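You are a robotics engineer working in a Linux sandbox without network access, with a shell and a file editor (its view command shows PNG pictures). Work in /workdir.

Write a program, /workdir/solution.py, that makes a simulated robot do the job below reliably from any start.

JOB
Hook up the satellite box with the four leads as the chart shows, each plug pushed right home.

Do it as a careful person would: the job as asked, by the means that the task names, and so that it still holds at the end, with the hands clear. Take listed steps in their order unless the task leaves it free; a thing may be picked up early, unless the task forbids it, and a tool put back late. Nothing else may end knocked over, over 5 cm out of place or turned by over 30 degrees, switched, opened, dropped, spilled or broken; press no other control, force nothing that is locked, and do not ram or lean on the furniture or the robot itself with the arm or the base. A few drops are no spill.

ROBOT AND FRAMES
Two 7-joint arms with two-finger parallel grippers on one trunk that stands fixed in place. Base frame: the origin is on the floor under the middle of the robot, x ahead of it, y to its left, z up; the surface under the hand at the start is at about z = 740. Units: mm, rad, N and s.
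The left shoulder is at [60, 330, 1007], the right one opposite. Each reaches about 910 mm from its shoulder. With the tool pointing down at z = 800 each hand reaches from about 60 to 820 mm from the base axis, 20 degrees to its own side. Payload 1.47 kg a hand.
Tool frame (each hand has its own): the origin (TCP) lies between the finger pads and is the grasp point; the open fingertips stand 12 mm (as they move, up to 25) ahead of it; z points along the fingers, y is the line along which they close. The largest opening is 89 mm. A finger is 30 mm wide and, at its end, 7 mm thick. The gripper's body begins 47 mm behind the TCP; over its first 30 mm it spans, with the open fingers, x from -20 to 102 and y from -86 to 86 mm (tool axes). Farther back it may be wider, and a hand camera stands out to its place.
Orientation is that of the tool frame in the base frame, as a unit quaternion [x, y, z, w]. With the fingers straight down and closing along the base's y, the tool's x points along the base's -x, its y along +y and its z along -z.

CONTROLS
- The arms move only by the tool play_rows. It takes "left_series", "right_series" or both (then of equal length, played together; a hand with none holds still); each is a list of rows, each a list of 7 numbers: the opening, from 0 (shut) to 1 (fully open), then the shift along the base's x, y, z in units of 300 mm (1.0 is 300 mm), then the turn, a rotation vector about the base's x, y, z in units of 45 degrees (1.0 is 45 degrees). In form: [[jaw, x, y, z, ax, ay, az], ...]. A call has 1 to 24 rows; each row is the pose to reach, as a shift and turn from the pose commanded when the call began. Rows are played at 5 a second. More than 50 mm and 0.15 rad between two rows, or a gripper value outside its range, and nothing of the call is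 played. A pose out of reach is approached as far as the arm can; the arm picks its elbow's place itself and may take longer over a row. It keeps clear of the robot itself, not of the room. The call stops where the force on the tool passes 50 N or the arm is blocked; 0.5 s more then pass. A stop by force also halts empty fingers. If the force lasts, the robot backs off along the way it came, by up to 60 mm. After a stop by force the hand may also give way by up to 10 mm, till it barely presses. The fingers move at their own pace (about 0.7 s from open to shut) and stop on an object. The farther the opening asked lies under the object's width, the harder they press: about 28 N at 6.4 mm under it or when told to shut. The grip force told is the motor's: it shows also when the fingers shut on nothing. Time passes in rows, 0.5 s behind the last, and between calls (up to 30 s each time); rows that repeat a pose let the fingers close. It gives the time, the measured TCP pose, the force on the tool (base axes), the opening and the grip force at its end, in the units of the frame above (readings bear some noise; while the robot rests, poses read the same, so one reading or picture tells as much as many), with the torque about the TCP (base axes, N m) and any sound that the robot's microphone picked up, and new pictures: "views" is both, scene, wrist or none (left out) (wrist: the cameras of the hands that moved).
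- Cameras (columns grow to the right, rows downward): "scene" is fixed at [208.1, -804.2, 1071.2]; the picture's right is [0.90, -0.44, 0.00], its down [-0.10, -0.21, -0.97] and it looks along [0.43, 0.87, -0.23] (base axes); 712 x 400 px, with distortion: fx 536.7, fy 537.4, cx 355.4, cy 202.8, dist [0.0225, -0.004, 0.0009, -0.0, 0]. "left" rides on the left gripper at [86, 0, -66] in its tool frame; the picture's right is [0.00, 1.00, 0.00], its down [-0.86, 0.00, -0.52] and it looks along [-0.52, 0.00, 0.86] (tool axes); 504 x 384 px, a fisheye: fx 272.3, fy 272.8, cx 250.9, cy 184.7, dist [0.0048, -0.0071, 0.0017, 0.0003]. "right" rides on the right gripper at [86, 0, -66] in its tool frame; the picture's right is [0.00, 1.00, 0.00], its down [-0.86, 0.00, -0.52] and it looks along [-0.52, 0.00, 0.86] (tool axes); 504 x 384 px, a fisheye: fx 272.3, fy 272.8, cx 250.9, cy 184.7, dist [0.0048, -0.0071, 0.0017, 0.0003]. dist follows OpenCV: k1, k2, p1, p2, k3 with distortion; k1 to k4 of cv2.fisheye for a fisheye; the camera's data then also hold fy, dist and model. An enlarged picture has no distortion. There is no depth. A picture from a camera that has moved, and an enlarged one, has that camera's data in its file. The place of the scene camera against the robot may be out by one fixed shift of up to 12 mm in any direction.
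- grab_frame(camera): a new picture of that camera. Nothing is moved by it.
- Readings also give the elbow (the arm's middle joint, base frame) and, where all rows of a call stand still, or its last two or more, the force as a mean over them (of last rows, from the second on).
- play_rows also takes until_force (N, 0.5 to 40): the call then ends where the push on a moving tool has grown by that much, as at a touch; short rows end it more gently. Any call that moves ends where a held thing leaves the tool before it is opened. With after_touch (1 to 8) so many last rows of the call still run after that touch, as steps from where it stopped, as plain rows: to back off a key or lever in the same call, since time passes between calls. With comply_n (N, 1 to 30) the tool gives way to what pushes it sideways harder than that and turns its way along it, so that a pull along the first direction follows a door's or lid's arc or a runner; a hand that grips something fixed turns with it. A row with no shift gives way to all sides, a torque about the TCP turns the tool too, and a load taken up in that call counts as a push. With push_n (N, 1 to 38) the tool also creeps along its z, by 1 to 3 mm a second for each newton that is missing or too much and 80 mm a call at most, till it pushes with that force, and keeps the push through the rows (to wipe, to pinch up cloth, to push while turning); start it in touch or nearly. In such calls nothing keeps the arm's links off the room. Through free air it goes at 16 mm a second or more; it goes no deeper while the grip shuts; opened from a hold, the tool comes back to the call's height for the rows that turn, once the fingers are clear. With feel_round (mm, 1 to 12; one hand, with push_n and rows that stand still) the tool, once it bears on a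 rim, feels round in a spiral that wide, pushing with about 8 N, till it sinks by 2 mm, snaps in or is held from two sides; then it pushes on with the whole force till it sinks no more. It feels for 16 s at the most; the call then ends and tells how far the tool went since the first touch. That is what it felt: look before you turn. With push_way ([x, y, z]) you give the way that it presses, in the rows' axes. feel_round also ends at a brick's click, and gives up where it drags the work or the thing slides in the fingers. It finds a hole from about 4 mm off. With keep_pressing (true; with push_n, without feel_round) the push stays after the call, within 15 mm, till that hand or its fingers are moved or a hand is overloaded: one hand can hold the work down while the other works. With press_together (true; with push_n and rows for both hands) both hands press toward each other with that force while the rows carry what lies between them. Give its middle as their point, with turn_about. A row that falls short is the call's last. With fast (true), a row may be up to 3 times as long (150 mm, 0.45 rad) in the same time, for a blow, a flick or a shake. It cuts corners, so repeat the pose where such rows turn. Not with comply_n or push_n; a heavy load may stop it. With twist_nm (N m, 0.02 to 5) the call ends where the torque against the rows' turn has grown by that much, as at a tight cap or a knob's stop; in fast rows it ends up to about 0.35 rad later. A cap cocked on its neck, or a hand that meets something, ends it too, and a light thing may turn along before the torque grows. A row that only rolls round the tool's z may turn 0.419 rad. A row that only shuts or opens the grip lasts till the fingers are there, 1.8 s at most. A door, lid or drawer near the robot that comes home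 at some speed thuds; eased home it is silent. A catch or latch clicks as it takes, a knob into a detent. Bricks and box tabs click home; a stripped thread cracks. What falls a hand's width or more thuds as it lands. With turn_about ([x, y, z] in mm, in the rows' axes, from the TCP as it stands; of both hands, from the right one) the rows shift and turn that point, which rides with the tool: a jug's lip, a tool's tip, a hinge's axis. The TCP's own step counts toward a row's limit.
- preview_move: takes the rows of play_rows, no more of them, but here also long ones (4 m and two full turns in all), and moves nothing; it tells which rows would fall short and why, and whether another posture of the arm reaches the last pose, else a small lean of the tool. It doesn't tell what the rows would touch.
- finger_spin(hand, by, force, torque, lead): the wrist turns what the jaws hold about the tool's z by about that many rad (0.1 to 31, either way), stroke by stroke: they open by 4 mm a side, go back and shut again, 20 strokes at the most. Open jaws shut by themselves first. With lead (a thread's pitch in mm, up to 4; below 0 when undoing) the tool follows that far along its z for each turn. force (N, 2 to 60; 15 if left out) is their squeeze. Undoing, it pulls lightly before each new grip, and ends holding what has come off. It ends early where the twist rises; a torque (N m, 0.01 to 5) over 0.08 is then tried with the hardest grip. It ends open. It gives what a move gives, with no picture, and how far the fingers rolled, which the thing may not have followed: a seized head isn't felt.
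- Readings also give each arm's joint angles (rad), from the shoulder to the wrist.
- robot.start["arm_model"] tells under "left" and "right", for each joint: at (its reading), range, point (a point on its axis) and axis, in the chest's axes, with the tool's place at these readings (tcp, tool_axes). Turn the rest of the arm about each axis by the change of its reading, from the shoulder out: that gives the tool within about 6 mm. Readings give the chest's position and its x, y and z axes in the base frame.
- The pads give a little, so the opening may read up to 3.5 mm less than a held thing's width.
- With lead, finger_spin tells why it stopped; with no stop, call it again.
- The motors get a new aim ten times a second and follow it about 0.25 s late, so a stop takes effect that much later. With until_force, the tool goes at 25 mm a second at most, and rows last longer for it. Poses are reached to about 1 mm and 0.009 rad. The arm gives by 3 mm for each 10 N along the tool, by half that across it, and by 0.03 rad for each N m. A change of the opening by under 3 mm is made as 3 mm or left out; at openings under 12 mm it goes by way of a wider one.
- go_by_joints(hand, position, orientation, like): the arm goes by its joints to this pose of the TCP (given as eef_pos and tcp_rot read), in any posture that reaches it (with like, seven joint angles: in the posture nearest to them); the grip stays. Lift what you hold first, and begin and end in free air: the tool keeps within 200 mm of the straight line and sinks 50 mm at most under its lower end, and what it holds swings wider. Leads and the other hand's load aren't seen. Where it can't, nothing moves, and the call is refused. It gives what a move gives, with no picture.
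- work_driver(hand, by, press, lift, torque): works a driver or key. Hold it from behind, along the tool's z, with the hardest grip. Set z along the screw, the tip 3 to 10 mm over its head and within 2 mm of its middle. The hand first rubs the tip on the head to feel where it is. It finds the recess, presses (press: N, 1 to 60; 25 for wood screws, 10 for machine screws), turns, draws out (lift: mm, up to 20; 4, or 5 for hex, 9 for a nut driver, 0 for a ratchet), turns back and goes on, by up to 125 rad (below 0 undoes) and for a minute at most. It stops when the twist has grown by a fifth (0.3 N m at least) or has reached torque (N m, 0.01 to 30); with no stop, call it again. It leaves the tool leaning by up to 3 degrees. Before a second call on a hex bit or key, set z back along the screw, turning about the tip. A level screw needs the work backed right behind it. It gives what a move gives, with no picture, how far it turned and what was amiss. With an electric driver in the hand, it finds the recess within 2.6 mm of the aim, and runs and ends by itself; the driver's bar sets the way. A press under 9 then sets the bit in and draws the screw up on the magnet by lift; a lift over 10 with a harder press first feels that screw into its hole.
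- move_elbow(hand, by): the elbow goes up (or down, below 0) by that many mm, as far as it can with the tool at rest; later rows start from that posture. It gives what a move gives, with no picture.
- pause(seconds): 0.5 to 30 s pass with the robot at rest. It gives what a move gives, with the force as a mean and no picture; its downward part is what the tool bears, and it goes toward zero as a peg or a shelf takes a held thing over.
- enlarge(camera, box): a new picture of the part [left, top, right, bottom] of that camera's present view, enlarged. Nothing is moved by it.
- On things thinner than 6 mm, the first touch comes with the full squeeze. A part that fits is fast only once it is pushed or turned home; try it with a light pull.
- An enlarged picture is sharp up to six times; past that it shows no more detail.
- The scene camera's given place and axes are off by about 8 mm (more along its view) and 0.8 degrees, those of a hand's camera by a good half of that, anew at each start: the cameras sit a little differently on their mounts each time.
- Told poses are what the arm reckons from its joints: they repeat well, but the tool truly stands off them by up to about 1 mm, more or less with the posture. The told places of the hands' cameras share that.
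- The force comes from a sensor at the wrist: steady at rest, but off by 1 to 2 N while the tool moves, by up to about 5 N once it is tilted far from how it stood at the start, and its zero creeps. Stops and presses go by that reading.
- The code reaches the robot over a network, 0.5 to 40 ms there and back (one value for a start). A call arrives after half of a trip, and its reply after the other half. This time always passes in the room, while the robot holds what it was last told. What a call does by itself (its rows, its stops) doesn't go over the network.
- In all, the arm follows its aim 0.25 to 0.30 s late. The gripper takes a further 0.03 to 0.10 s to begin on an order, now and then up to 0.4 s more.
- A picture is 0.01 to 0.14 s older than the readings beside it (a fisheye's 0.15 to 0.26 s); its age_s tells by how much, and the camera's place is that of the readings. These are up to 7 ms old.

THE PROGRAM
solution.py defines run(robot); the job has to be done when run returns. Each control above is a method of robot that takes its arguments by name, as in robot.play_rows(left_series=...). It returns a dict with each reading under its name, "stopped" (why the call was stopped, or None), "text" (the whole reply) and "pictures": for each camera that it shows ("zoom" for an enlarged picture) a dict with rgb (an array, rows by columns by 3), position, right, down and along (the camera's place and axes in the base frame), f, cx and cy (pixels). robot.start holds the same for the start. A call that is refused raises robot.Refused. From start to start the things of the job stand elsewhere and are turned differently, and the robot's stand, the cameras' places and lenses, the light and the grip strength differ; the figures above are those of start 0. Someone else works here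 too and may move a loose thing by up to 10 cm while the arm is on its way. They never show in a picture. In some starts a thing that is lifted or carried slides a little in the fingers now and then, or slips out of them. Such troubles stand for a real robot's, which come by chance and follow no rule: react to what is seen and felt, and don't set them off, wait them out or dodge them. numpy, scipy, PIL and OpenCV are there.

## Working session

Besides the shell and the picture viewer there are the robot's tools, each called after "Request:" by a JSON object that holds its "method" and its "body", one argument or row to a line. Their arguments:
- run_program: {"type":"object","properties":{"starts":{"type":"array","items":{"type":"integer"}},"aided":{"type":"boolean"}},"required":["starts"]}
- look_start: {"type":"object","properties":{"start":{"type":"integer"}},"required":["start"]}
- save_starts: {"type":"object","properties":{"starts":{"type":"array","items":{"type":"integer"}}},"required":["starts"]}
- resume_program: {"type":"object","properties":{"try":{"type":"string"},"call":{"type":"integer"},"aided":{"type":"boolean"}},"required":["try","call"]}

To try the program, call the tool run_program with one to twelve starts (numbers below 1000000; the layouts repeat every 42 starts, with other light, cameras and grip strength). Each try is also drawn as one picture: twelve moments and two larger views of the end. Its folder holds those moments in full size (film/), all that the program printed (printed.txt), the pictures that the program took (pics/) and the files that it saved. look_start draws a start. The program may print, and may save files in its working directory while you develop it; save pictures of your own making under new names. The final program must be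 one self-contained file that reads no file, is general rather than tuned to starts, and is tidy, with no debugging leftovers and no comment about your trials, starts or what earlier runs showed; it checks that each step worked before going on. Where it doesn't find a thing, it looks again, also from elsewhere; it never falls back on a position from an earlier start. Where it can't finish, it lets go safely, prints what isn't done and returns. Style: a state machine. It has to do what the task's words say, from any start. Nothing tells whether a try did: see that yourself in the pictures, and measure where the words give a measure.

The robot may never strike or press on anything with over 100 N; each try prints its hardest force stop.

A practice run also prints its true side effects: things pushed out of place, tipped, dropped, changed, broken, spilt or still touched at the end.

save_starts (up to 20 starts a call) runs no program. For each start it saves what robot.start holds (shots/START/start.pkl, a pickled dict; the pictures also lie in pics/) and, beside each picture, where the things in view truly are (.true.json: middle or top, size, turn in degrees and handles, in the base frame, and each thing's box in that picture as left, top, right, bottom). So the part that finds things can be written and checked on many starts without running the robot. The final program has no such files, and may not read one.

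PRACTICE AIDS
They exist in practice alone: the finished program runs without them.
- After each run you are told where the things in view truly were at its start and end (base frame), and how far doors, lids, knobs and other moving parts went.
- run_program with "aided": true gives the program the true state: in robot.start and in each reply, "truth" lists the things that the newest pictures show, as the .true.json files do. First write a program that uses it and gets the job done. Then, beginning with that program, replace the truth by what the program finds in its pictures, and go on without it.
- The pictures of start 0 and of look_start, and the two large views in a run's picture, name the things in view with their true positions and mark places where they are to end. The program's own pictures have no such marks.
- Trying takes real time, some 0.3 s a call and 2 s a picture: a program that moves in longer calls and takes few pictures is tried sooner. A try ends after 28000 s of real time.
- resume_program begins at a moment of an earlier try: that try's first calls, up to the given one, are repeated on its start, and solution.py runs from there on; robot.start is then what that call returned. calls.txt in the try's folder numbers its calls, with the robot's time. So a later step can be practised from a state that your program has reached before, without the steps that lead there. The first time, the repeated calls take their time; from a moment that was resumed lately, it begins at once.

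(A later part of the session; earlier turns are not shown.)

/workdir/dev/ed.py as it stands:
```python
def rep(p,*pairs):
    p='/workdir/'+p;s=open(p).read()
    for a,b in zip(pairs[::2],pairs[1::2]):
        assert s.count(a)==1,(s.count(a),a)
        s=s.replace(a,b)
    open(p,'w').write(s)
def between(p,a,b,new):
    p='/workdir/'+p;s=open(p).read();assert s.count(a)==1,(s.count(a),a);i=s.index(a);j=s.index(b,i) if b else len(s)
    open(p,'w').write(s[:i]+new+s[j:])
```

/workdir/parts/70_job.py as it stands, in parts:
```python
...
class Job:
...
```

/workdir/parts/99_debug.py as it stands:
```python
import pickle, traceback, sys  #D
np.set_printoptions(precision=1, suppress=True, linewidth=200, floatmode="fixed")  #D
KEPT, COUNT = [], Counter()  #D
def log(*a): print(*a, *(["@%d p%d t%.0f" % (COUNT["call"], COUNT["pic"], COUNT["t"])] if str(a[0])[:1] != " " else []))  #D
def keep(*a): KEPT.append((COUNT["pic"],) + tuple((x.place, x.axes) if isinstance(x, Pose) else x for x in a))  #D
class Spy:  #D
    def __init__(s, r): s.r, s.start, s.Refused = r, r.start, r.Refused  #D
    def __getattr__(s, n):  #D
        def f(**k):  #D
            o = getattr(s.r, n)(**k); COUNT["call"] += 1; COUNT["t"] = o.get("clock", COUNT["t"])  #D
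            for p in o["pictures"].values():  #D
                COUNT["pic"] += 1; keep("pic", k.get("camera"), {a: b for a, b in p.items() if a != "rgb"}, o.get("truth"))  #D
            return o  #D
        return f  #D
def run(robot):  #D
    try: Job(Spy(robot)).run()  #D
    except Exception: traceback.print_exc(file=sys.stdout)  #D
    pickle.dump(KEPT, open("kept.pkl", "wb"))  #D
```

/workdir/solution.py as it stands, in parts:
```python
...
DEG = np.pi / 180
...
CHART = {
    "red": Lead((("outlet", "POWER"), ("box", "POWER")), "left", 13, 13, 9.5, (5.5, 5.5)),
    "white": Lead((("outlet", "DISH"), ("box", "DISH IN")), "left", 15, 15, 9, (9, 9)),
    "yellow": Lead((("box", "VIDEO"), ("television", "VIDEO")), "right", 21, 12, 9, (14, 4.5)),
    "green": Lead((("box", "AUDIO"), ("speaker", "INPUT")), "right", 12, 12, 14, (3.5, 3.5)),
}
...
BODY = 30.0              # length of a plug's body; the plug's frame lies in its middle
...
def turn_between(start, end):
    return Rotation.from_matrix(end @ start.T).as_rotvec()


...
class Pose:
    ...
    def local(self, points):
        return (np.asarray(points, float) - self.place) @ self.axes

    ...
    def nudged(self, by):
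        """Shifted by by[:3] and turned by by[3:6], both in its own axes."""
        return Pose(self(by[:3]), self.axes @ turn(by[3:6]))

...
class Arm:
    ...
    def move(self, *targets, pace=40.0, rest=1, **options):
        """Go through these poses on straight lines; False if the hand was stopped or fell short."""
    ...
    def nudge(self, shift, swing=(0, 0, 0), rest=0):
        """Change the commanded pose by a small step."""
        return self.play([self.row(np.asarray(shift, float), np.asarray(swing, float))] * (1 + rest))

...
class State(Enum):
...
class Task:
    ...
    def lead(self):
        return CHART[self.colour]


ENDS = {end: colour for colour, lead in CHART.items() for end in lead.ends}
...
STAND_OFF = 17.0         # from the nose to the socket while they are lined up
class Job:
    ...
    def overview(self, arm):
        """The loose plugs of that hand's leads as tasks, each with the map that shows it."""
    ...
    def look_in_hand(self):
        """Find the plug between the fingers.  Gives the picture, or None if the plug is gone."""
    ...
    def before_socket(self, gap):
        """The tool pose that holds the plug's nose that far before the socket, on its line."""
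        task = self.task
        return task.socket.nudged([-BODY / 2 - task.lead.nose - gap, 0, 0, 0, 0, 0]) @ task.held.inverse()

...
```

Request:
{"method": "run_program", "body": {
  "starts": [2,17,38],
  "aided": true
}}

```text
start 2: the program ran to its end; ended at 623 s after 539 calls; force stops 0; side effects: none; picture: runs/011_start2/film.png
truly, at the start (base frame, mm): red lead middle [276.0, 364.0, 742.0]; red plug middle [412.0, 495.0, 746.0], turned -96.0 degrees; red plug middle [380.0, 206.0, 746.0], turned -96.0 degrees; white lead middle [323.0, 371.0, 743.0]; white plug middle [421.0, 431.0, 747.0], turned -102.0 degrees; white plug middle [387.0, 275.0, 747.0], turned -102.0 degrees; yellow lead middle [323.0, -76.0, 743.0]; yellow plug middle [389.0, 19.0, 746.0], turned -79.0 degrees; yellow plug middle [420.0, -138.0, 746.0], turned -79.0 degrees; green lead middle [314.0, -39.0, 742.0]; green plug middle [439.0, 137.0, 746.0], turned -90.0 degrees; green plug middle [442.0, -213.0, 746.0], turned -90.0 degrees; portable television middle [588.0, -109.0, 835.0], turned -95.0 degrees; satellite box middle [604.0, 152.0, 772.0], turned -92.0 degrees; speaker middle [573.0, -283.0, 780.0], turned -92.0 degrees; hook-up chart middle [825.0, 220.0, 909.0], turned -90.0 degrees
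truly, at the end (base frame, mm): red lead middle [331.0, 355.0, 748.0]; red plug middle [519.0, 467.0, 776.0], turned -90.0 degrees; red plug middle [380.0, 206.0, 746.0], turned -96.0 degrees; white lead middle [432.0, 347.0, 763.0]; white plug middle [519.0, 413.0, 776.0], turned -90.0 degrees; white plug middle [514.0, 276.0, 776.0], turned -91.0 degrees; yellow lead middle [416.0, -9.0, 761.0]; yellow plug middle [509.0, 35.0, 775.0], turned -94.0 degrees; yellow plug middle [494.0, -70.0, 776.0], turned -95.0 degrees; green lead middle [379.0, -92.0, 752.0]; green plug middle [513.0, 84.0, 776.0], turned -91.0 degrees; green plug middle [492.0, -281.0, 776.0], turned -92.0 degrees; speaker middle [575.0, -284.0, 780.0], turned -92.0 degrees; portable television middle [588.0, -109.0, 835.0], turned -95.0 degrees
5] [ 0.2 -0.7 -0.0] 
       [ 3.3 -0.1  0.0] [-16.6  -1.2   7.2] [ 0.2 -0.8 -0.0] 
       [ 5.3 -0.1  0.0] [-11.3   0.0   1.6] [ 0.1 -0.8 -0.1] 
       [ 6.2 -0.3  0.2] [-12.5  -0.7   2.2] [ 0.2 -0.8 -0.0] 
       [ 7.1 -0.3  0.3] [-12.5  -0.7   1.8] [ 0.2 -0.9 -0.0] 
   ! left None snap [503.6 276.7 800.3] [-12.3  -0.0  -0.8] 
       [8.4 0.0 0.1] [-12.3  -0.3  -0.2] [ 0.1 -1.0 -0.0] snap
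   PUSHED white ('box', 'DISH IN') True [8.4 0.0 0.1] [-12.3  -0.3  -0.2]
RELEASE ('white', ('box', 'DISH IN')) @472 p76 t570
CHOOSE ('white', ('box', 'DISH IN')) @474 p76 t574
    [('r', 'b', 380.0, 204.0, -10, 6.0)]
MEASURE ('red', ('box', 'POWER')) @478 p77 t577
   socket [528.5 178.9 776.1] -1.3 moved [-0.0 -0.3  0.4]
INSPECT ('red', ('box', 'POWER')) @481 p78 t580
   plug [380.3 205.9 745.6] -6 0.95 27
   out of reach
CHOOSE ('red', ('box', 'POWER')) @485 p79 t582
    [('r', 'b', 380.0, 204.0, -10, 10.0)]
MEASURE ('red', ('box', 'POWER')) @488 p80 t584
   socket [528.3 179.1 776.0] -1.3 moved [-0.1  0.2 -0.1]
INSPECT ('red', ('box', 'POWER')) @491 p81 t587
   plug [380.4 205.7 745.5] -6 0.95 27
   out of reach
CHOOSE ('red', ('box', 'POWER')) @495 p82 t589
    [('r', 'b', 380.0, 205.0, -10, 14.0)]
MEASURE ('red', ('box', 'POWER')) @498 p83 t591
   socket [528.3 179.1 776.2] -1.3 moved [-0.0 -0.1  0.2]
INSPECT ('red', ('box', 'POWER')) @501 p84 t594
   plug [380.4 205.7 745.6] -6 0.95 27
   out of reach
CHOOSE ('red', ('box', 'POWER')) @505 p85 t596
    [('r', 'b', 380.0, 205.0, -10, 18.0)]
MEASURE ('red', ('box', 'POWER')) @508 p86 t599
   socket [528.4 179.2 776.3] -1.3 moved [0.1 0.2 0.1]
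INSPECT ('red', ('box', 'POWER')) @511 p87 t602
   plug [380.4 205.7 745.6] -6 0.95 27
   out of reach
CHOOSE ('red', ('box', 'POWER')) @515 p88 t604
    [('r', 'b', 380.0, 204.0, -10, 22.0)]
MEASURE ('red', ('box', 'POWER')) @518 p89 t606
   socket [528.4 179.2 776.0] -1.3 moved [ 0.1 -0.1 -0.3]
INSPECT ('red', ('box', 'POWER')) @521 p90 t609
   plug [380.3 205.7 745.6] -6 0.95 27
   out of reach
CHOOSE ('red', ('box', 'POWER')) @525 p91 t611
    [('r', 'b', 380.0, 204.0, -10, 26.0)]
MEASURE ('red', ('box', 'POWER')) @528 p92 t613
   socket [528.2 179.2 776.0] -1.3 moved [-0.2  0.1  0.0]
INSPECT ('red', ('box', 'POWER')) @531 p93 t616
   plug [380.5 205.8 745.6] -6 0.95 27
   out of reach
CHOOSE ('red', ('box', 'POWER')) @535 p94 t618
    [('r', 'b', 380.0, 204.0, -10, 30.0)]
FINISH ('red', ('box', 'POWER')) @538 p95 t621
Not done: the red lead is not in the box's POWER socket.

start 17: the program ran to its end; ended at 1540 s after 1262 calls; force stops 0; side effects: none; picture: runs/011_start17/film.png
truly, at the start (base frame, mm): red lead middle [473.0, 181.0, 742.0]; red plug middle [597.0, 322.0, 746.0], turned -91.0 degrees; red plug middle [590.0, 33.0, 746.0], turned -91.0 degrees; white lead middle [538.0, 183.0, 743.0]; white plug middle [636.0, 242.0, 747.0], turned -103.0 degrees; white plug middle [600.0, 86.0, 747.0], turned -103.0 degrees; yellow lead middle [489.0, -179.0, 743.0]; yellow plug middle [575.0, -102.0, 746.0], turned -92.0 degrees; yellow plug middle [569.0, -262.0, 746.0], turned -92.0 degrees; green lead middle [367.0, -185.0, 712.0]; green plug middle [482.0, -12.0, 748.0], turned -88.0 degrees; green plug middle [484.0, -356.0, 748.0], turned -91.0 degrees
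truly, at the end (base frame, mm): red lead middle [539.0, 174.0, 753.0]; red plug middle [669.0, 317.0, 776.0], turned -90.0 degrees; red plug middle [649.0, 35.0, 776.0], turned -86.0 degrees; white lead middle [572.0, 199.0, 762.0]; white plug middle [669.0, 263.0, 776.0], turned -90.0 degrees; white plug middle [642.0, 131.0, 776.0], turned -86.0 degrees; yellow lead middle [512.0, -170.0, 746.0]; yellow plug middle [606.0, -74.0, 746.0], turned -79.0 degrees; yellow plug middle [575.0, -268.0, 747.0], turned -99.0 degrees; green lead middle [548.0, -231.0, 752.0]; green plug middle [658.0, -61.0, 776.0], turned -86.0 degrees; green plug middle [696.0, -416.0, 776.0], turned -105.0 degrees
.0] [0.3 0.0 0.0] 
       [-3.6  0.1  0.1] [0.0 0.0 0.0] [-0.3 -0.2 -0.1] 
       [-2.6 -0.1 -0.0] [-0.1 -0.1 -0.0] [-0.3 -0.2 -0.1] 
       [-1.5  0.6 -0.0] [-0.3 -0.0 -0.0] [-0.3 -0.2 -0.1] 
       [-0.7  0.5 -0.0] [-0.2 -0.1  0.0] [-0.3 -0.2 -0.1] 
       [0.2 0.2 0.2] [-0.7  0.0  0.6] [-0.3 -0.2 -0.1] 
       [0.8 0.2 0.3] [-3.3 -0.1  1.3] [-0.3 -0.4 -0.1] 
       [1.3 0.2 0.2] [-4.7 -0.4  2.2] [-0.3 -0.5 -0.1] 
       [1.3 0.1 0.1] [-5.9 -0.4  2.3] [-0.3 -0.6 -0.1] 
       [2.1 0.0 0.1] [-7.4 -0.6  2.9] [-0.2 -0.6 -0.2] 
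       [ 2.2 -0.0 -0.1] [-10.2  -1.3   4.0] [-0.2 -0.8 -0.2] 
   PUSHED yellow ('television', 'VIDEO') False [ 2.2 -0.0 -0.1] [-10.2  -1.3   4.0]
ALIGN ('yellow', ('television', 'VIDEO')) @1229 p157 t1498
   held 0.99 [ 0.0 -0.0  0.1] [-0.0  0.1 -0.0]
   hole 0.6 1.0 [-0.0 -0.3  0.2] -3.0
PUSH ('yellow', ('television', 'VIDEO')) @1230 p158 t1498
       [-16.5  -0.9   0.7] [0.0 0.0 0.0] [-0.3 -0.3 -0.0] 
       [-11.7   0.3   0.4] [0.0 0.0 0.0] [-0.2  0.1 -0.0] 
       [-8.4 -0.6  0.2] [0.0 0.0 0.0] [-0.2  0.1 -0.0] 
       [-5.8 -0.1  0.2] [0.0 0.0 0.0] [ 0.3 -0.1 -0.1] 
       [-3.6  0.2  0.2] [0.0 0.0 0.0] [ 0.3 -0.1 -0.1] 
       [-2.3  0.1  0.4] [ 0.0 -0.0 -0.0] [ 0.3 -0.1 -0.1] 
       [-1.6 -0.2  0.1] [0.0 0.0 0.0] [ 0.3 -0.1 -0.1] 
       [-0.4  0.7  0.1] [0.1 0.1 0.0] [ 0.3 -0.1 -0.1] 
       [ 0.4 -0.1  0.3] [-1.1  0.9  0.2] [ 0.2 -0.1 -0.2] 
       [ 0.5 -0.4  0.2] [-2.6  0.8  0.7] [ 0.3 -0.2 -0.1] 
       [ 1.9 -0.4  0.1] [-5.6 -0.3  1.8] [ 0.1 -0.3  0.0] 
       [ 2.4 -0.3  0.1] [-7.4 -0.5  2.6] [-0.0 -0.3 -0.1] 
       [ 2.0 -0.4  0.1] [-8.3 -0.7  2.9] [ 0.1 -0.4 -0.1] 
       [ 2.2 -0.3  0.2] [-10.3  -1.0   3.7] [ 0.1 -0.6 -0.1] 
   PUSHED yellow ('television', 'VIDEO') False [ 2.2 -0.3  0.2] [-10.3  -1.0   3.7]
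PUT_DOWN ('yellow', ('television', 'VIDEO')) @1246 p158 t1517
CHOOSE ('yellow', ('television', 'VIDEO')) @1248 p158 t1527
    [('y', 'b', 607.0, -74.0, 15, 34.0), ('y', 't', 576.0, -270.0, -10, 28.5)]
MEASURE ('yellow', ('box', 'VIDEO')) @1252 p159 t1530
   socket [ 675.1 -110.8  775.8] 4.0 moved [-0.2  0.1 -0.1]
INSPECT ('yellow', ('box', 'VIDEO')) @1255 p160 t1533
   plug [606.6 -75.1 745.4] 12 0.78 None
CHOOSE ('yellow', ('box', 'VIDEO')) @1258 p161 t1535
    [('y', 'b', 607.0, -74.0, 15, 38.0), ('y', 't', 576.0, -271.0, -10, 28.5)]
FINISH ('yellow', ('box', 'VIDEO')) @1261 p162 t1537
Not done: the yellow lead is not in the box's VIDEO socket.
Not done: the yellow lead is not in the television's VIDEO socket.

start 38: the program ran to its end; ended at 1568 s after 1323 calls; force stops 0; side effects: none; picture: runs/011_start38/film.png
truly, at the start (base frame, mm): red lead middle [525.0, 234.0, 742.0]; red plug middle [637.0, 386.0, 746.0], turned -87.0 degrees; red plug middle [654.0, 96.0, 746.0], turned -87.0 degrees; white lead middle [536.0, 225.0, 743.0]; white plug middle [585.0, 329.0, 747.0], turned -69.0 degrees; white plug middle [642.0, 179.0, 747.0], turned -69.0 degrees; yellow lead middle [525.0, -111.0, 743.0]; yellow plug middle [630.0, -64.0, 746.0], turned -110.0 degrees; yellow plug middle [576.0, -214.0, 746.0], turned -110.0 degrees; green lead middle [493.0, -147.0, 742.0]; green plug middle [624.0, 25.0, 746.0], turned -91.0 degrees; green plug middle [615.0, -325.0, 746.0], turned -91.0 degrees
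truly, at the end (base frame, mm): red lead middle [599.0, 215.0, 752.0]; red plug middle [719.0, 367.0, 776.0], turned -90.0 degrees; red plug middle [712.0, 69.0, 775.0], turned -82.0 degrees; white lead middle [605.0, 254.0, 754.0]; white plug middle [719.0, 313.0, 775.0], turned -90.0 degrees; white plug middle [654.0, 169.0, 748.0], turned -95.0 degrees; yellow lead middle [604.0, -126.0, 752.0]; yellow plug middle [648.0, -46.0, 746.0], turned -84.0 degrees; yellow plug middle [723.0, -169.0, 776.0], turned -88.0 degrees; green lead middle [581.0, -194.0, 753.0]; green plug middle [728.0, -26.0, 776.0], turned -82.0 degrees; green plug middle [697.0, -361.0, 776.0], turned -90.0 degrees

   PUSHED white ('box', 'DISH IN') False [2.3 0.1 0.4] [-10.3   3.1   3.0]
ALIGN ('white', ('box', 'DISH IN')) @1253 p166 t1494
   held 0.96 [ 0.0 -0.2  0.3] [-0.0 -0.1  0.0]
   hole 0.55 1.0 [ 0.0 -0.1  0.3] 0.8
PUSH ('white', ('box', 'DISH IN')) @1254 p167 t1494
       [-16.1  -0.1   1.1] [0.0 0.0 0.0] [-0.3  0.3  0.0] 
       [-12.5   0.8   0.2] [0.0 0.0 0.0] [-0.2  0.3  0.1] 
       [-9.0 -0.3  0.1] [0.0 0.0 0.0] [0.1 0.0 0.0] 
       [-5.9 -0.2 -0.0] [0.0 0.0 0.0] [0.1 0.0 0.0] 
       [-3.9 -0.3 -0.0] [0.0 0.0 0.0] [0.1 0.0 0.0] 
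       [-2.3 -0.2  0.2] [ 0.1  0.3 -0.0] [0.1 0.0 0.0] 
       [-1.8  0.6 -0.1] [0.1 0.2 0.0] [0.1 0.0 0.0] 
       [-0.3  0.4 -0.2] [0.1 0.1 0.1] [0.1 0.0 0.0] 
       [ 0.4 -0.5 -0.2] [-0.4  0.5 -0.2] [ 0.1 -0.1  0.0] 
       [ 1.3 -0.2 -0.1] [-2.9  0.2  0.2] [ 0.1 -0.2  0.1] 
       [ 1.4 -0.2 -0.2] [-4.4  0.5  0.7] [ 0.1 -0.3  0.1] 
       [ 1.5 -0.2 -0.2] [-6.7  1.9  1.7] [-0.0 -0.4 -0.0] 
       [ 2.0 -0.1  0.0] [-7.6  1.6  1.8] [-0.0 -0.4  0.1] 
       [2.5 0.0 0.2] [-10.5   2.4   3.0] [-0.0 -0.5  0.1] 
   PUSHED white ('box', 'DISH IN') False [2.5 0.0 0.2] [-10.5   2.4   3.0]
PUT_DOWN ('white', ('box', 'DISH IN')) @1270 p167 t1512
CHOOSE ('white', ('box', 'DISH IN')) @1272 p167 t1519
    [('w', 'b', 657.0, 166.0, -5, 28.0), ('y', 'b', 648.0, -45.0, 10, 26.0)]
MEASURE ('yellow', ('box', 'VIDEO')) @1279 p169 t1525
   socket [748.8 -73.8 775.8] 7.9 moved [-0.2 -0.6 -0.2]
INSPECT ('yellow', ('box', 'VIDEO')) @1283 p170 t1530
   plug [648.5 -46.0 744.8] 6 0.98 None
CHOOSE ('yellow', ('box', 'VIDEO')) @1287 p171 t1532
    [('y', 'b', 648.0, -45.0, 10, 30.0), ('w', 'b', 657.0, 167.0, -5, 28.0)]
MEASURE ('yellow', ('box', 'VIDEO')) @1293 p173 t1538
   socket [749.0 -73.6 775.7] 8.4 moved [ 0.2  0.2 -0.1]
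INSPECT ('yellow', ('box', 'VIDEO')) @1297 p174 t1543
   plug [648.8 -46.0 744.7] 6 0.98 None
CHOOSE ('yellow', ('box', 'VIDEO')) @1301 p175 t1544
    [('y', 'b', 649.0, -45.0, 10, 34.0), ('w', 'b', 657.0, 166.0, -5, 28.0)]
MEASURE ('yellow', ('box', 'VIDEO')) @1307 p177 t1550
   socket [748.8 -73.7 775.8] 8.4 moved [-0.2 -0.1  0.1]
INSPECT ('yellow', ('box', 'VIDEO')) @1311 p178 t1555
   plug [648.9 -46.0 744.8] 6 0.99 None
CHOOSE ('yellow', ('box', 'VIDEO')) @1315 p179 t1557
    [('y', 'b', 648.0, -45.0, 10, 38.0), ('w', 'b', 656.0, 167.0, -5, 28.0)]
FINISH ('yellow', ('box', 'VIDEO')) @1321 p181 t1562
Not done: the white lead is not in the box's DISH IN socket.
Not done: the yellow lead is not in the box's VIDEO socket.
```

```bash
cd /workdir/dev && python3 - <<'E'
from ed import *
rep('parts/99_debug.py','else []))  #D','else []), file=LOG, flush=True)  #D','KEPT, COUNT = [], Counter()  #D','KEPT, COUNT, LOG = [], Counter(), sys.stdout  #D','    try: Job(Spy','    global LOG; LOG = open("log.txt", "w")  #D\n    try: Job(Spy')
E
cat > prof.py <<'E'
import re,sys,glob,numpy as np,cv2,os
def nums(s): return [float(x) for x in re.findall(r'-?\d+\.\d+',s)]
def pushes(run):
    f=run+'/log.txt' if os.path.exists(run+'/log.txt') else run+'/printed.txt';cur=[]
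    for l in open(f):
        if l.startswith('PUSH'):cur=[]
        elif l.startswith('       ['):cur.append(nums(l)[:9])
        elif 'PUSHED' in l: yield l.split()[1],l.split("'")[1],'True' in l,np.array(cur)
if __name__=='__main__':
    runs=[r for a in sys.argv[1:] for r in sorted(glob.glob('/workdir/runs/'+a))];C=['red','white','yellow','green'];W,H=440,330 if len(runs)<5 else 160
    im=np.full((H*len(runs),W*4,3),255,np.uint8)
    for i,r in enumerate(runs):
        for j in range(4):
            pt=lambda x,f:(int(j*W+(x+3)*18),int(i*H+H-8-f*H/35))
            for f in range(0,35,5):cv2.line(im,pt(-2,f),pt(20,f),(200,200,200) if f%10 else (150,150,150))
            for x in range(0,21,5):cv2.line(im,pt(x,0),pt(x,30),(200,200,200))
            cv2.putText(im,r.split('start')[1]+C[j],pt(-2,30),0,.5,(0,0,0))
            for c,d,ok,P in pushes(r):
                if c==C[j]:cv2.polylines(im,[np.array([pt(p[0],-p[3]) for p in P])],False,((0,150,0) if d=='box' else (255,0,0)) if ok else (0,0,255),1,cv2.LINE_AA)
    cv2.imwrite('/workdir/v/a.png',im)
E
python3 prof.py '011_*'; cd ../runs; grep -h -B14 PUSHED.*True 011_start2/printed.txt | cut -c1-90 | head -64; grep -h -c hole 011*/printed.txt; grep -h -A1 '^ALIGN' 011*/printed.txt | grep held | head -5;  grep -h -A1 '^CARRY' 011*/printed.txt | grep held | head -30
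```

```text
       [ 0.4  0.2 -0.3] [ 0.0  0.1 -0.1] [-0.1 -0.4  0.1] 
       [ 1.6  0.0 -0.3] [-1.0  0.2  0.1] [-0.1 -0.4  0.1] 
       [ 2.4  0.0 -0.1] [-2.4  0.1  0.2] [-0.1 -0.4  0.1] 
       [ 2.8 -0.1 -0.3] [-4.7 -0.2  1.0] [-0.1 -0.6  0.1] 
       [ 3.0  0.3 -0.2] [-6.3 -1.7  1.4] [ 0.0 -0.6  0.2] 
       [ 3.2  0.3 -0.2] [-7.4 -0.5  1.7] [ 0.0 -0.7  0.0] 
       [ 4.8 -0.1  0.0] [-8.8 -1.8  2.3] [ 0.0 -0.7  0.0] 
       [ 5.0 -0.1 -0.0] [-9.3 -1.0  2.4] [-0.1 -0.8  0.0] 
       [ 5.5 -0.2  0.1] [-10.7  -2.3   1.3] [ 0.0 -1.1  0.1] 
       [ 6.0 -0.3  0.0] [-12.1  -1.3   1.6] [ 0.0 -1.2  0.0] 
       [ 6.1 -0.3 -0.1] [-12.6  -1.3   1.5] [ 0.0 -1.2  0.0] 
       [ 8.7 -0.1  0.2] [-11.7  -1.1   1.3] [-0.1 -1.1  0.0] 
   ! left None snap [507.5 413.0 800.5] [-12.1  -1.1   1.4] 
       [ 9.1 -0.2 -0.1] [-12.0  -1.1   1.5] [-0.1 -1.1  0.0] snap
   PUSHED white ('outlet', 'DISH') True [ 9.1 -0.2 -0.1] [-12.0  -1.1   1.5]
--
       [ 0.1 -0.7  0.3] [-0.1 -0.1  0.0] [0.0 0.0 0.2] 
       [1.0 0.1 0.2] [-0.5 -0.4 -0.3] [0.0 0.0 0.3] 
       [1.4 0.2 0.1] [-1.8 -0.1  0.1] [ 0.0 -0.1  0.2] 
       [2.1 0.4 0.2] [-3.1 -0.3  0.3] [ 0.0 -0.1  0.2] 
       [ 2.7  0.4 -0.1] [-4.0 -0.5  0.7] [ 0.0 -0.1  0.1] 
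       [ 3.1  0.4 -0.1] [-5.3 -1.1  1.3] [ 0.0 -0.1  0.1] 
       [ 3.5  0.4 -0.2] [-6.5 -1.3  1.7] [ 0.0 -0.2  0.2] 
       [ 3.7  0.5 -0.1] [-7.4 -1.7  2.1] [ 0.1 -0.2  0.2] 
       [ 4.3  0.4 -0.0] [-8.9 -2.2  2.7] [ 0.1 -0.3  0.2] 
       [ 4.6  0.5 -0.1] [-10.0  -2.2   1.8] [ 0.1 -0.6  0.1] 
       [4.7 0.5 0.0] [-10.7  -1.1   1.2] [ 0.1 -0.6 -0.0] 
       [6.8 0.7 0.2] [-10.6  -0.8   0.9] [-0.0 -0.6 -0.2] 
   ! right None snap [497.2  34.5 800.8] [-9.4  0.3  1.0] 
       [ 8.3  0.5 -0.1] [-9.0 -0.4  0.6] [-0.0 -0.6 -0.1] snap
   PUSHED yellow ('box', 'VIDEO') True [ 8.3  0.5 -0.1] [-9.0 -0.4  0.6]
--
       [-0.9 -0.4  0.4] [-0.2  0.1 -0.0] [-0.1  0.1 -0.1] 
       [ 0.6 -0.4  0.2] [-1.3  0.1  0.0] [-0.1 -0.1 -0.1] 
       [1.3 0.1 0.3] [-2.0 -1.1  0.4] [-0.0 -0.2  0.0] 
       [2.1 0.4 0.2] [-3.5 -0.9  2.3] [-0.0 -0.0  0.0] 
       [2.2 0.4 0.3] [-4.4 -1.2  1.4] [-0.0 -0.2  0.0] 
       [2.3 0.5 0.2] [-5.9 -1.5  1.9] [ 0.1 -0.3 -0.1] 
       [2.3 0.5 0.2] [-7.9 -2.1  2.8] [ 0.1 -0.4 -0.1] 
       [3.4 0.4 0.2] [-7.5 -1.8  2.7] [ 0.1 -0.4 -0.1] 
       [4.2 0.3 0.2] [-10.0  -2.5   3.9] [ 0.3 -0.5 -0.1] 
       [4.3 0.2 0.3] [-9.3 -0.9  1.6] [ 0.2 -0.6 -0.2] 
       [4.7 0.7 0.3] [-10.8  -1.0   2.0] [ 0.1 -0.6 -0.3] 
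       [7.3 0.5 0.1] [-9.3 -0.2  1.1] [ 0.1 -0.5 -0.3] 
   ! right None snap [483.3 -68.9 799.9] [-9.8  0.8  1.7] 
       [9.0 0.5 0.3] [-9.1 -0.2  1.0] [ 0.1 -0.5 -0.3] snap
   PUSHED yellow ('television', 'VIDEO') True [9.0 0.5 0.3] [-9.1 -0.2  1.0]
--
       [4.1 0.4 0.3] [-6.1 -1.2  1.4] [ 0.4 -0.2 -0.0] 
       [4.7 0.5 0.0] [-7.6 -1.6  2.1] [ 0.3 -0.4 -0.1] 
       [7.5 0.4 0.2] [-4.9  0.3 -0.2] [ 0.3 -0.4 -0.1] 
       [7.7 0.4 0.2] [-6.5 -1.0  1.6] [ 0.4 -0.2 -0.0] 
       [7.7 0.5 0.1] [-7.6 -0.9  0.8] [ 0.3 -0.5 -0.2] 
       [ 8.1  0.5 -0.1] [-8.8 -1.2  1.1] [ 0.3 -0.6 -0.2] 
       [ 8.5  0.5 -0.1] [-10.4  -1.9   1.6] [ 0.4 -0.6 -0.1] 
       [8.9 0.5 0.1] [-12.0  -2.5   1.9] [ 0.4 -0.7 -0.1] 
       [9.1 0.6 0.2] [-13.5  -3.2   2.3] [ 0.4 -0.7 -0.2] 
       [9.3 0.5 0.1] [-14.2  -2.1   2.2] [ 0.4 -0.8 -0.5] 
       [ 9.8  0.5 -0.1] [-15.6  -2.3   2.4] [ 0.4 -0.9 -0.5] 
       [ 9.8  0.5 -0.1] [-15.5  -1.8   1.1] [ 0.4 -1.1 -0.5] 
   ! right None snap [500.6  84.4 801.0] [-13.5   0.1   0.9] 
       [13.5  0.8  0.1] [-13.0  -0.6   0.3] [ 0.3 -0.8 -0.5] snap
   PUSHED green ('box', 'AUDIO') True [13.5  0.8  0.1] [-13.0  -0.6   0.3]
--
43
11
40
   held 0.99 [ 0.0 -0.2 -0.3] [ 0.0 -0.1 -0.0]
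   held 0.99 [ 0.0  0.1 -0.1] [ 0.0  0.2 -0.0]
   held 0.99 [ 0.0 -0.3  0.1] [ 0.0 -0.0  0.1]
   held 0.9 [ 0.0 -0.1 -0.2] [-0.0 -0.1  0.0]
   held 0.9 [0.0 0.2 0.2] [-0.0  0.1 -0.1]
   held 0.96 [ 0.1 -0.3  0.4] [ 0.1  0.1 -0.1]
   held 0.88 [-0.0 -0.3 -0.9] [0.0 0.1 0.1]
   held 0.84 [ 0.0 -0.3  0.3] [-0.0  0.1 -0.0]
   held 0.97 [ 0.0 -0.6  0.2] [ 0.0 -0.1 -0.1]
   held 0.94 [ 0.0 -0.3  0.5] [0.0 0.2 0.1]
   held 0.91 [-0.0 -0.3 -0.5] [-0.0 -0.2  0.0]
   held 0.73 [-0.1 -0.4 -1.7] [-0.0 -0.1 -0.2]
   held 0.97 [ 0.1 -0.5  0.6] [-0.0 -0.1 -0.1]
   held 0.97 [ 0.0 -0.3  0.3] [-0.1 -0.1  0.1]
   held 0.97 [ 0.1 -0.6  0.3] [ 0.1 -0.1 -0.0]
   held 0.85 [ 0.0 -0.4  0.4] [0.0 0.2 0.0]
   held 0.99 [-0.0 -0.6 -0.3] [-0.0 -0.1  0.1]
   held 0.97 [ 0.0 -0.5 -0.5] [-0.0 -0.1  0.1]
   held 0.99 [-0.0 -0.5 -0.1] [-0.0 -0.0 -0.0]
   held 0.97 [ 0.0 -0.6  0.7] [-0.1  0.1  0.0]
   held 0.97 [ 0.1 -0.6  0.7] [-0.1 -0.3  0.1]
   held 0.71 [ 0.1 -0.7  0.4] [0.0 0.2 0.1]
   held 0.73 [ 0.0 -0.6  0.1] [-0.0 -0.0 -0.0]
   held 0.99 [0.0 1.0 0.2] [-0.0  0.1 -0.1]
   held 0.97 [0.1 0.8 0.0] [-0.1 -0.0 -0.1]
   held 0.93 [0.0 1.0 0.4] [-0.0 -0.0 -0.2]
   held 1.0 [ 0.0 -0.5  0.5] [0.0 0.1 0.1]
   held 0.96 [0.0 0.9 0.5] [-0.0  0.1 -0.1]
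   held 0.76 [-0.0 -0.5 -0.2] [ 0.0  0.0 -0.0]
   held 0.88 [ 0.0  0.4 -0.1] [ 0.0 -0.3 -0.1]
   held 0.98 [-0.0  0.4 -0.8] [-0.0 -0.4 -0.1]
   held 0.99 [ 0.0 -0.5  0.1] [-0.0  0.1  0.0]
   held 0.99 [ 0.1 -0.3  0.7] [0.0 0.2 0.0]
   held 1.0 [0.0 0.1 0.0] [-0.0 -0.1 -0.1]
   held 0.96 [0.0 0.2 0.3] [-0.0 -0.2 -0.1]
```

View /workdir/v/a.png

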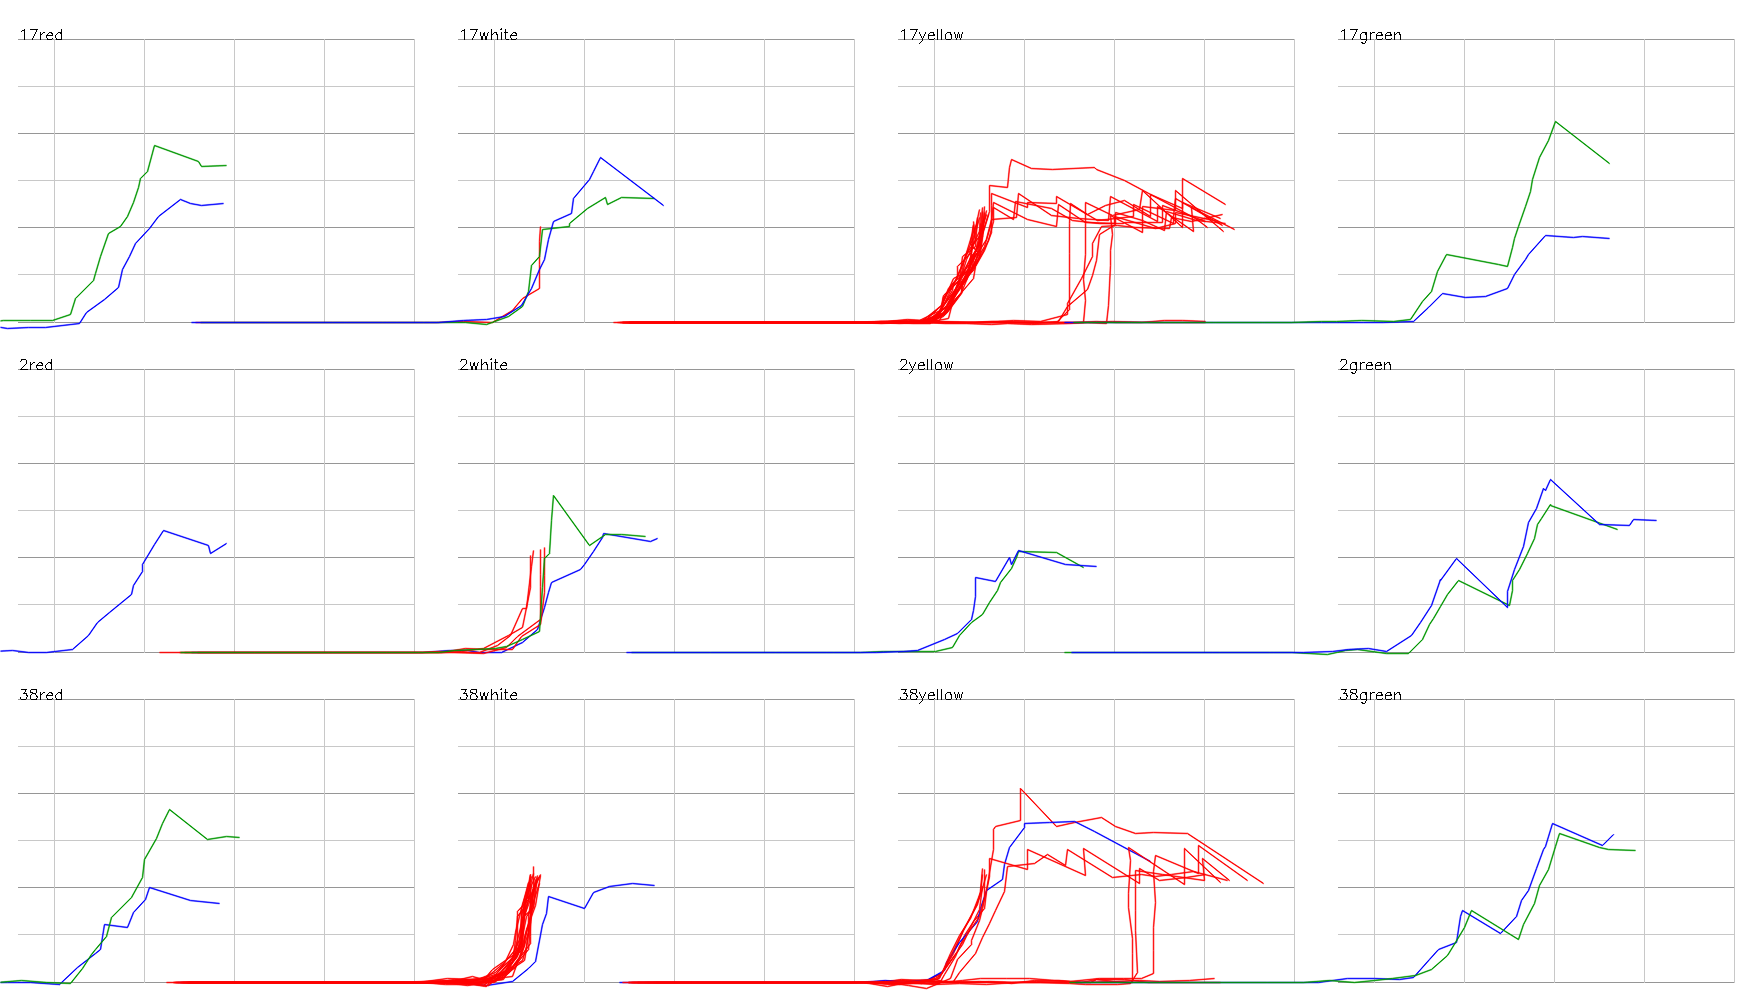

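```bash
cd /workdir && grep -h PUSHED runs/011_start17/printed.txt runs/011_start38/printed.txt | grep 'False \[ *1[0-9]' | cut -c1-100; cat > dev/exp1.py <<'E'
class Job(Job):
    plan=[("outlet","POWER"),("television","VIDEO"),("speaker","INPUT"),("box","DISH IN")]
    def choose(self):
        if not self.plan: return State.FINISH
        end=self.plan.pop(0)
        self.task=[t for t,m in self.overview(self.arms[CHART[ENDS[end]].hand]) if t.end==end][0]
        return State.MEASURE
    def push(self):
        arm, task = self.arm, self.task
        socket, nose = task.socket, task.lead.nose
        zero, snapped = arm.force, False
        ratio=[0,.5,1.0][task.misses]
        def dev(): return [t['centre'][0] for t in arm.reply['truth'] if task.end[0] in t['name']]
        for _ in range(70):
            tip = socket.local((arm.pose @ task.held)([BODY / 2 + nose, 0, 0]))
            if tip[0] < -3: zero = arm.force
            force = (arm.force - zero) @ socket.axes
            swing = turn_between((arm.pose @ task.held).axes, socket.axes)
            snapped |= "snap" in arm.heard
            log("      ", tip, force, swing @ socket.axes / DEG, arm.heard, dev(), np.array(arm.reply[arm.hand+'_ft_torque'])*100)
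            if (snapped and task.end[0]=='outlet') or -force[0] > 30 or tip[0] > nose + 4:
                break
            if tip[0] < 2 and -force[0] < 2:
                step = np.r_[np.clip(-tip[0] / 3, 1.2, 4), -0.4 * tip[1:]]
                arm.nudge(socket.axes @ step, 0.5 * swing * (tip[0] < -4), rest=2)
            else:
                want=ratio*max(0,-force[0]-5)*1.4
                arm.nudge(socket.axes @ np.r_[1.2, 0.1 * force[1], np.clip(0.2*(force[2]-want),-1,1)], rest=2)
        log("   PUSHED", task.colour, task.end, snapped, tip, force)
        self.look_in_hand()
        for _ in range(5):
            force = (arm.force - zero) @ socket.axes
            arm.nudge(socket.axes @ (force * [0.4, 0.15, 0.2]), rest=2); log('    back',(arm.force - zero) @ socket.axes)
        task.misses += 1
        if task.misses==3: return State.RELEASE
        for k in range(16):
            arm.nudge(socket.axes@[-2,0,0],rest=1); log('    out',socket.local((arm.pose @ task.held)([BODY / 2 + nose, 0, 0])),(arm.force - zero) @ socket.axes)
        if task.end[0]!='outlet': task.socket=task.socket.nudged([3 if snapped else 8,0,0,0,0,0])
        arm.move(self.before_socket(STAND_OFF), pace=4, rest=2)
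        return State.ALIGN
    def release(self):
        super().release(); self.seated=set(); return State.CHOOSE
E
cat parts/*.py dev/exp1.py > solution.py
```

```text
   PUSHED yellow ('television', 'VIDEO') False [15.2  3.0  0.0] [-10.0   1.9  -1.0]
   PUSHED yellow ('television', 'VIDEO') False [15.8  3.6 -0.4] [-10.7   1.6   1.1]
   PUSHED yellow ('television', 'VIDEO') False [16.2  2.3 -1.4] [-10.4   1.2   1.0]
   PUSHED yellow ('television', 'VIDEO') False [16.1  2.4 -0.2] [-9.6  0.8  1.0]
   PUSHED yellow ('television', 'VIDEO') False [15.1  3.1 -0.3] [-10.7   1.1   0.3]
   PUSHED yellow ('television', 'VIDEO') False [16.0  2.5 -1.6] [-11.4   0.9   0.7]
   PUSHED yellow ('television', 'VIDEO') False [16.7  3.0 -0.2] [-9.8  1.2 -0.1]
   PUSHED yellow ('television', 'VIDEO') False [15.9  3.0  0.9] [-11.0   0.8   1.7]
   PUSHED yellow ('television', 'VIDEO') False [15.1 -0.4 -0.3] [ 0.1 -0.1 -0.1]
   PUSHED yellow ('television', 'VIDEO') False [16.0  4.0  0.1] [-10.2   2.0  -0.2]
   PUSHED yellow ('television', 'VIDEO') False [16.2  3.2  1.3] [-12.5   0.9   2.7]
   PUSHED yellow ('television', 'VIDEO') False [15.1  0.9  0.3] [-0.1 -0.2  0.0]
   PUSHED yellow ('box', 'VIDEO') False [18.3 -3.2  0.2] [-10.4  -0.9  -1.1]
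   PUSHED yellow ('box', 'VIDEO') False [17.4  0.3 -0.5] [-10.8  -0.2   1.7]
   PUSHED yellow ('box', 'VIDEO') False [15.9  0.1  0.7] [0.0 0.0 0.2]
   PUSHED yellow ('box', 'VIDEO') False [15.1 -1.9 -0.0] [-11.4  -1.9   0.6]
   PUSHED yellow ('box', 'VIDEO') False [15.9  1.1 -0.1] [-10.6  -1.0   1.9]
   PUSHED yellow ('box', 'VIDEO') False [16.3 -2.0 -0.0] [-10.8  -1.7   0.6]
   PUSHED yellow ('box', 'VIDEO') False [16.4  0.4  0.0] [-10.8  -0.8   1.8]
   PUSHED yellow ('box', 'VIDEO') False [15.6  0.2 -0.4] [-0.4 -0.3 -0.2]
```

Request:
{"method": "run_program", "body": {
  "starts": [17,38],
  "aided": true
}}

```text
start 17: the program ran to its end; ended at 458 s after 401 calls; force stops 0; side effects: none; picture: runs/012_start17/film.png
truly, at the start (base frame, mm): red lead middle [473.0, 181.0, 742.0]; red plug middle [597.0, 322.0, 746.0], turned -91.0 degrees; red plug middle [590.0, 33.0, 746.0], turned -91.0 degrees; white lead middle [538.0, 183.0, 743.0]; white plug middle [636.0, 242.0, 747.0], turned -103.0 degrees; white plug middle [600.0, 86.0, 747.0], turned -103.0 degrees; yellow lead middle [489.0, -179.0, 743.0]; yellow plug middle [575.0, -102.0, 746.0], turned -92.0 degrees; yellow plug middle [569.0, -262.0, 746.0], turned -92.0 degrees; green lead middle [367.0, -185.0, 712.0]; green plug middle [482.0, -12.0, 748.0], turned -88.0 degrees; green plug middle [484.0, -356.0, 748.0], turned -91.0 degrees
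truly, at the end (base frame, mm): red lead middle [473.0, 181.0, 742.0]; red plug middle [597.0, 322.0, 746.0], turned -91.0 degrees; red plug middle [590.0, 33.0, 746.0], turned -91.0 degrees; white lead middle [541.0, 197.0, 754.0]; white plug middle [636.0, 243.0, 747.0], turned -108.0 degrees; white plug middle [613.0, 130.0, 777.0], turned -86.0 degrees; yellow lead middle [540.0, -161.0, 753.0]; yellow plug middle [574.0, -99.0, 746.0], turned -103.0 degrees; yellow plug middle [666.0, -213.0, 776.0], turned -94.0 degrees; green lead middle [476.0, -240.0, 747.0]; green plug middle [482.0, -11.0, 746.0], turned -57.0 degrees; green plug middle [668.0, -409.0, 776.0], turned -105.0 degrees
Not done: the red lead is not in the outlet's POWER socket.
Not done: the red lead is not in the box's POWER socket.
Not done: the white lead is not in the outlet's DISH socket.
Not done: the white lead is not in the box's DISH IN socket.
Not done: the yellow lead is not in the box's VIDEO socket.
Not done: the yellow lead is not in the television's VIDEO socket.
Not done: the green lead is not in the box's AUDIO socket.
Not done: the green lead is not in the speaker's INPUT socket.

start 38: the program ran to its end; ended at 521 s after 476 calls; force stops 0; side effects: none; picture: runs/012_start38/film.png
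truly, at the start (base frame, mm): red lead middle [525.0, 234.0, 742.0]; red plug middle [637.0, 386.0, 746.0], turned -87.0 degrees; red plug middle [654.0, 96.0, 746.0], turned -87.0 degrees; white lead middle [536.0, 225.0, 743.0]; white plug middle [585.0, 329.0, 747.0], turned -69.0 degrees; white plug middle [642.0, 179.0, 747.0], turned -69.0 degrees; yellow lead middle [525.0, -111.0, 743.0]; yellow plug middle [630.0, -64.0, 746.0], turned -110.0 degrees; yellow plug middle [576.0, -214.0, 746.0], turned -110.0 degrees; green lead middle [493.0, -147.0, 742.0]; green plug middle [624.0, 25.0, 746.0], turned -91.0 degrees; green plug middle [615.0, -325.0, 746.0], turned -91.0 degrees
truly, at the end (base frame, mm): red lead middle [564.0, 236.0, 750.0]; red plug middle [719.0, 367.0, 776.0], turned -90.0 degrees; red plug middle [654.0, 96.0, 746.0], turned -87.0 degrees; white lead middle [547.0, 231.0, 752.0]; white plug middle [585.0, 329.0, 747.0], turned -69.0 degrees; white plug middle [664.0, 180.0, 777.0], turned -92.0 degrees; yellow lead middle [607.0, -128.0, 751.0]; yellow plug middle [633.0, -63.0, 746.0], turned -95.0 degrees; yellow plug middle [739.0, -166.0, 775.0], turned -90.0 degrees; green lead middle [532.0, -177.0, 747.0]; green plug middle [624.0, 25.0, 746.0], turned -83.0 degrees; green plug middle [670.0, -361.0, 776.0], turned -89.0 degrees
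Not done: the red lead is not in the outlet's POWER socket.
Not done: the red lead is not in the box's POWER socket.
Not done: the white lead is not in the outlet's DISH socket.
Not done: the white lead is not in the box's DISH IN socket.
Not done: the yellow lead is not in the box's VIDEO socket.
Not done: the yellow lead is not in the television's VIDEO socket.
Not done: the green lead is not in the box's AUDIO socket.
Not done: the green lead is not in the speaker's INPUT socket.
```

```bash
cd /workdir/dev && cat > t1.py <<'E'
from prof import *
for run in sorted(glob.glob('/workdir/runs/'+sys.argv[1])):
  s='';o=[]
  for l in open(run+'/log.txt'):
    if l.startswith('       ['):
        n=nums(l)
        if -n[3]>7: s+=f" {n[0]:.1f}:{-n[3]:.0f}/{n[5]:.0f}"+('*' if 'snap' in l else '')+(f"({n[9]%100:.0f})" if len(n)>12 and n[9]!=last else '')
        last=n[9]
    elif 'out' in l[:8]: o.append(nums(l)[3])
    elif 'PUSHED' in l: print(l.split()[1],l.split()[2],s);s='';h=1
    elif 'held' in l and globals().get('h'): print(l.rstrip());h=0
    elif l[:5] in('ALIGN','PUT_D') and o: print('   pull',max(o));o=[]
    elif l[:5]=='PUT_D' or 'reach' in l or ('!' in l and 'snap' not in l):print(l[:150].rstrip())
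E
python3 t1.py '012_*'
```

```text
yellow ('television',  2.4:8/2 2.6:10/2 2.9:12/2 2.9:15/4 2.9:16/3 4.4:14/2 4.6:16/2 6.9:15/1(42) 7.9:15/1(43) 9.0:14/-0 9.9:15/0(44) 10.8:15/0(45) 14.7:9/-2(48)
   held 0.99 [0.0 0.4 0.3] [-0.0 -0.2  0.0]
   pull 5.8
yellow ('television',  0.6:8/2 0.9:10/3 1.6:12/5 1.7:14/6 3.9:12/5(47) 4.0:13/5 5.8:13/5(48) 5.9:15/6 8.3:12/4(50) 8.3:15/6 10.5:14/6(52) 12.9:13/6(54) 12.9:15/6 13.0:17/7 16.0:13/6(56)
   held 0.99 [0.0 0.3 0.4] [ 0.0 -1.0 -0.0]
   pull 3.8
yellow ('television',  4.3:7/1 4.5:10/2 5.7:11/4 5.8:15/7 8.1:12/6(58) 8.3:16/9 10.5:15/10(59) 10.5:20/12 13.5:16/10(61)
   held 0.97 [-0.0 -0.0 -0.3] [-0.0 -0.7 -0.0]
green ('speaker',  8.5:8/2 9.0:9/2 9.8:9/1 11.5:9/1* 12.5:9/1 12.8:11/2 12.9:14/3 12.9:15/2 14.2:14/1(78) 16.0:13/-1(80) 17.5:13/-0(81) 20.9:10/-1(84)
   held 0.98 [ 0.0 -0.3  0.4] [-0.0 -0.6 -0.0]
   ! right None pop [ 677.9 -411.5  801.9] [ 0.8 -1.2  0.9]
   pull 8.9
green ('speaker',  11.7:7/1 12.1:8/2 12.7:10/3 14.6:9/2 15.6:9/2* 16.4:9/2 17.4:12/3(84) 18.6:11/3
   held 0.98 [ 0.0  0.1 -0.1] [-0.0 -0.4 -0.0]
   pull 8.1
PUT_DOWN ('green', ('speaker', 'INPUT')) @324 p43 t370
   ! right stopped in row 1 (right hand): the force on the tool changed by as much as was asked; the commanded pose now lies on the row's line, as far
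white ('box',  1.9:9/3 2.7:10/3 4.5:10/2 4.6:11/2 4.8:12/3 4.8:12/2 5.9:13/2 7.0:13/2 8.4:13/1* 9.5:14/1 9.4:17/2(42) 10.8:16/0 11.6:17/1(43) 12.6:17/1 14.1:17/1(44)
   held 0.9 [-0.0 -0.1 -0.0] [-0.0 -0.5 -0.0]
   pull 10.5
PUT_DOWN ('white', ('box', 'DISH IN')) @397 p51 t451
   ! left stopped in row 1 (left hand): the force on the tool changed by as much as was asked; the commanded pose now lies on the row's line, as far a
red ('outlet',  4.5:7/2 4.8:8/1 5.2:10/1 5.7:12/2 8.4:8/1*
   held 1.0 [ 0.0 -0.1 -0.0] [ 0.0 -0.1 -0.0]
   ! left None pop [700.0 367.2 800.6] [-0.8  0.3  0.3]
   pull 8.0
red ('outlet',  4.3:7/1 5.2:10/2 5.2:10/2 7.9:9/3 9.1:9/3*
   held 1.0 [0.0 0.1 0.1] [ 0.0  0.0 -0.0]
   ! left None pop [698.1 367.4 800.4] [0.5 0.7 0.3]
   pull 8.4
red ('outlet',  5.0:8/3 5.4:11/3 8.1:8/3 9.5:8/3*
   held 1.0 [ 0.0 -0.0 -0.2] [0.0 0.1 0.0]
yellow ('television',  2.1:8/3 2.7:11/3 2.7:12/4 3.5:12/3 3.9:14/3 4.1:16/3 5.2:15/2(17) 5.3:16/2 7.3:14/1(19) 8.7:14/1(20) 8.9:15/0 10.0:15/0(21) 13.7:9/-2(24)
   held 0.97 [0.0 0.5 0.3] [-0.0 -0.1 -0.0]
   pull 4.4
yellow ('television',  1.7:10/4 1.8:11/4 2.5:12/4 4.3:12/4(24) 5.5:13/5(25) 5.5:13/5 7.1:13/6(26) 7.1:15/7 9.0:13/6(27) 10.8:13/5(29) 10.7:16/6 13.5:13/5(31)
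   held 0.99 [ 0.0 -0.0 -0.0] [-0.0 -0.1  0.1]
   pull 3.9
yellow ('television',  2.2:9/3 3.3:11/5(31) 3.4:12/5 4.5:14/6 5.8:14/7(32) 7.8:14/8(33) 7.8:18/10 9.7:16/10(35) 11.4:16/10(36) 11.5:19/12 13.4:16/11(37)
   held 0.97 [ 0.0 -0.0  0.8] [-0.0 -5.5 -0.0]
green ('speaker',  8.4:8/2 8.6:10/2 9.3:12/3 9.6:14/3 9.8:15/4 9.9:16/3 11.8:14/1(82) 12.5:15/1(83) 15.1:13/0(85) 15.9:14/1(86) 19.0:9/-2(89)
   held 0.88 [0.0 0.3 0.1] [ 0.0 -0.1  0.0]
   pull 7.7
PUT_DOWN ('green', ('speaker', 'INPUT')) @391 p49 t428
   ! right stopped in row 1 (right hand): the force on the tool changed by as much as was asked; the commanded pose now lies on the row's line, as far
white ('box',  2.4:7/1 3.1:8/1 3.6:10/2 3.6:10/1 4.1:12/1 5.6:12/2 6.1:13/2 7.4:13/1* 8.7:12/1 8.8:14/1 9.1:16/2 10.3:17/2(80) 11.8:16/1 12.9:16/1(81) 13.9:16/1
   held 1.0 [0.0 0.1 0.0] [-0.0 -0.4 -0.0]
   pull 12.2
PUT_DOWN ('white', ('box', 'DISH IN')) @472 p60 t514
   ! left stopped in row 1 (left hand): the force on the tool changed by as much as was asked; the commanded pose now lies on the row's line, as far a
```

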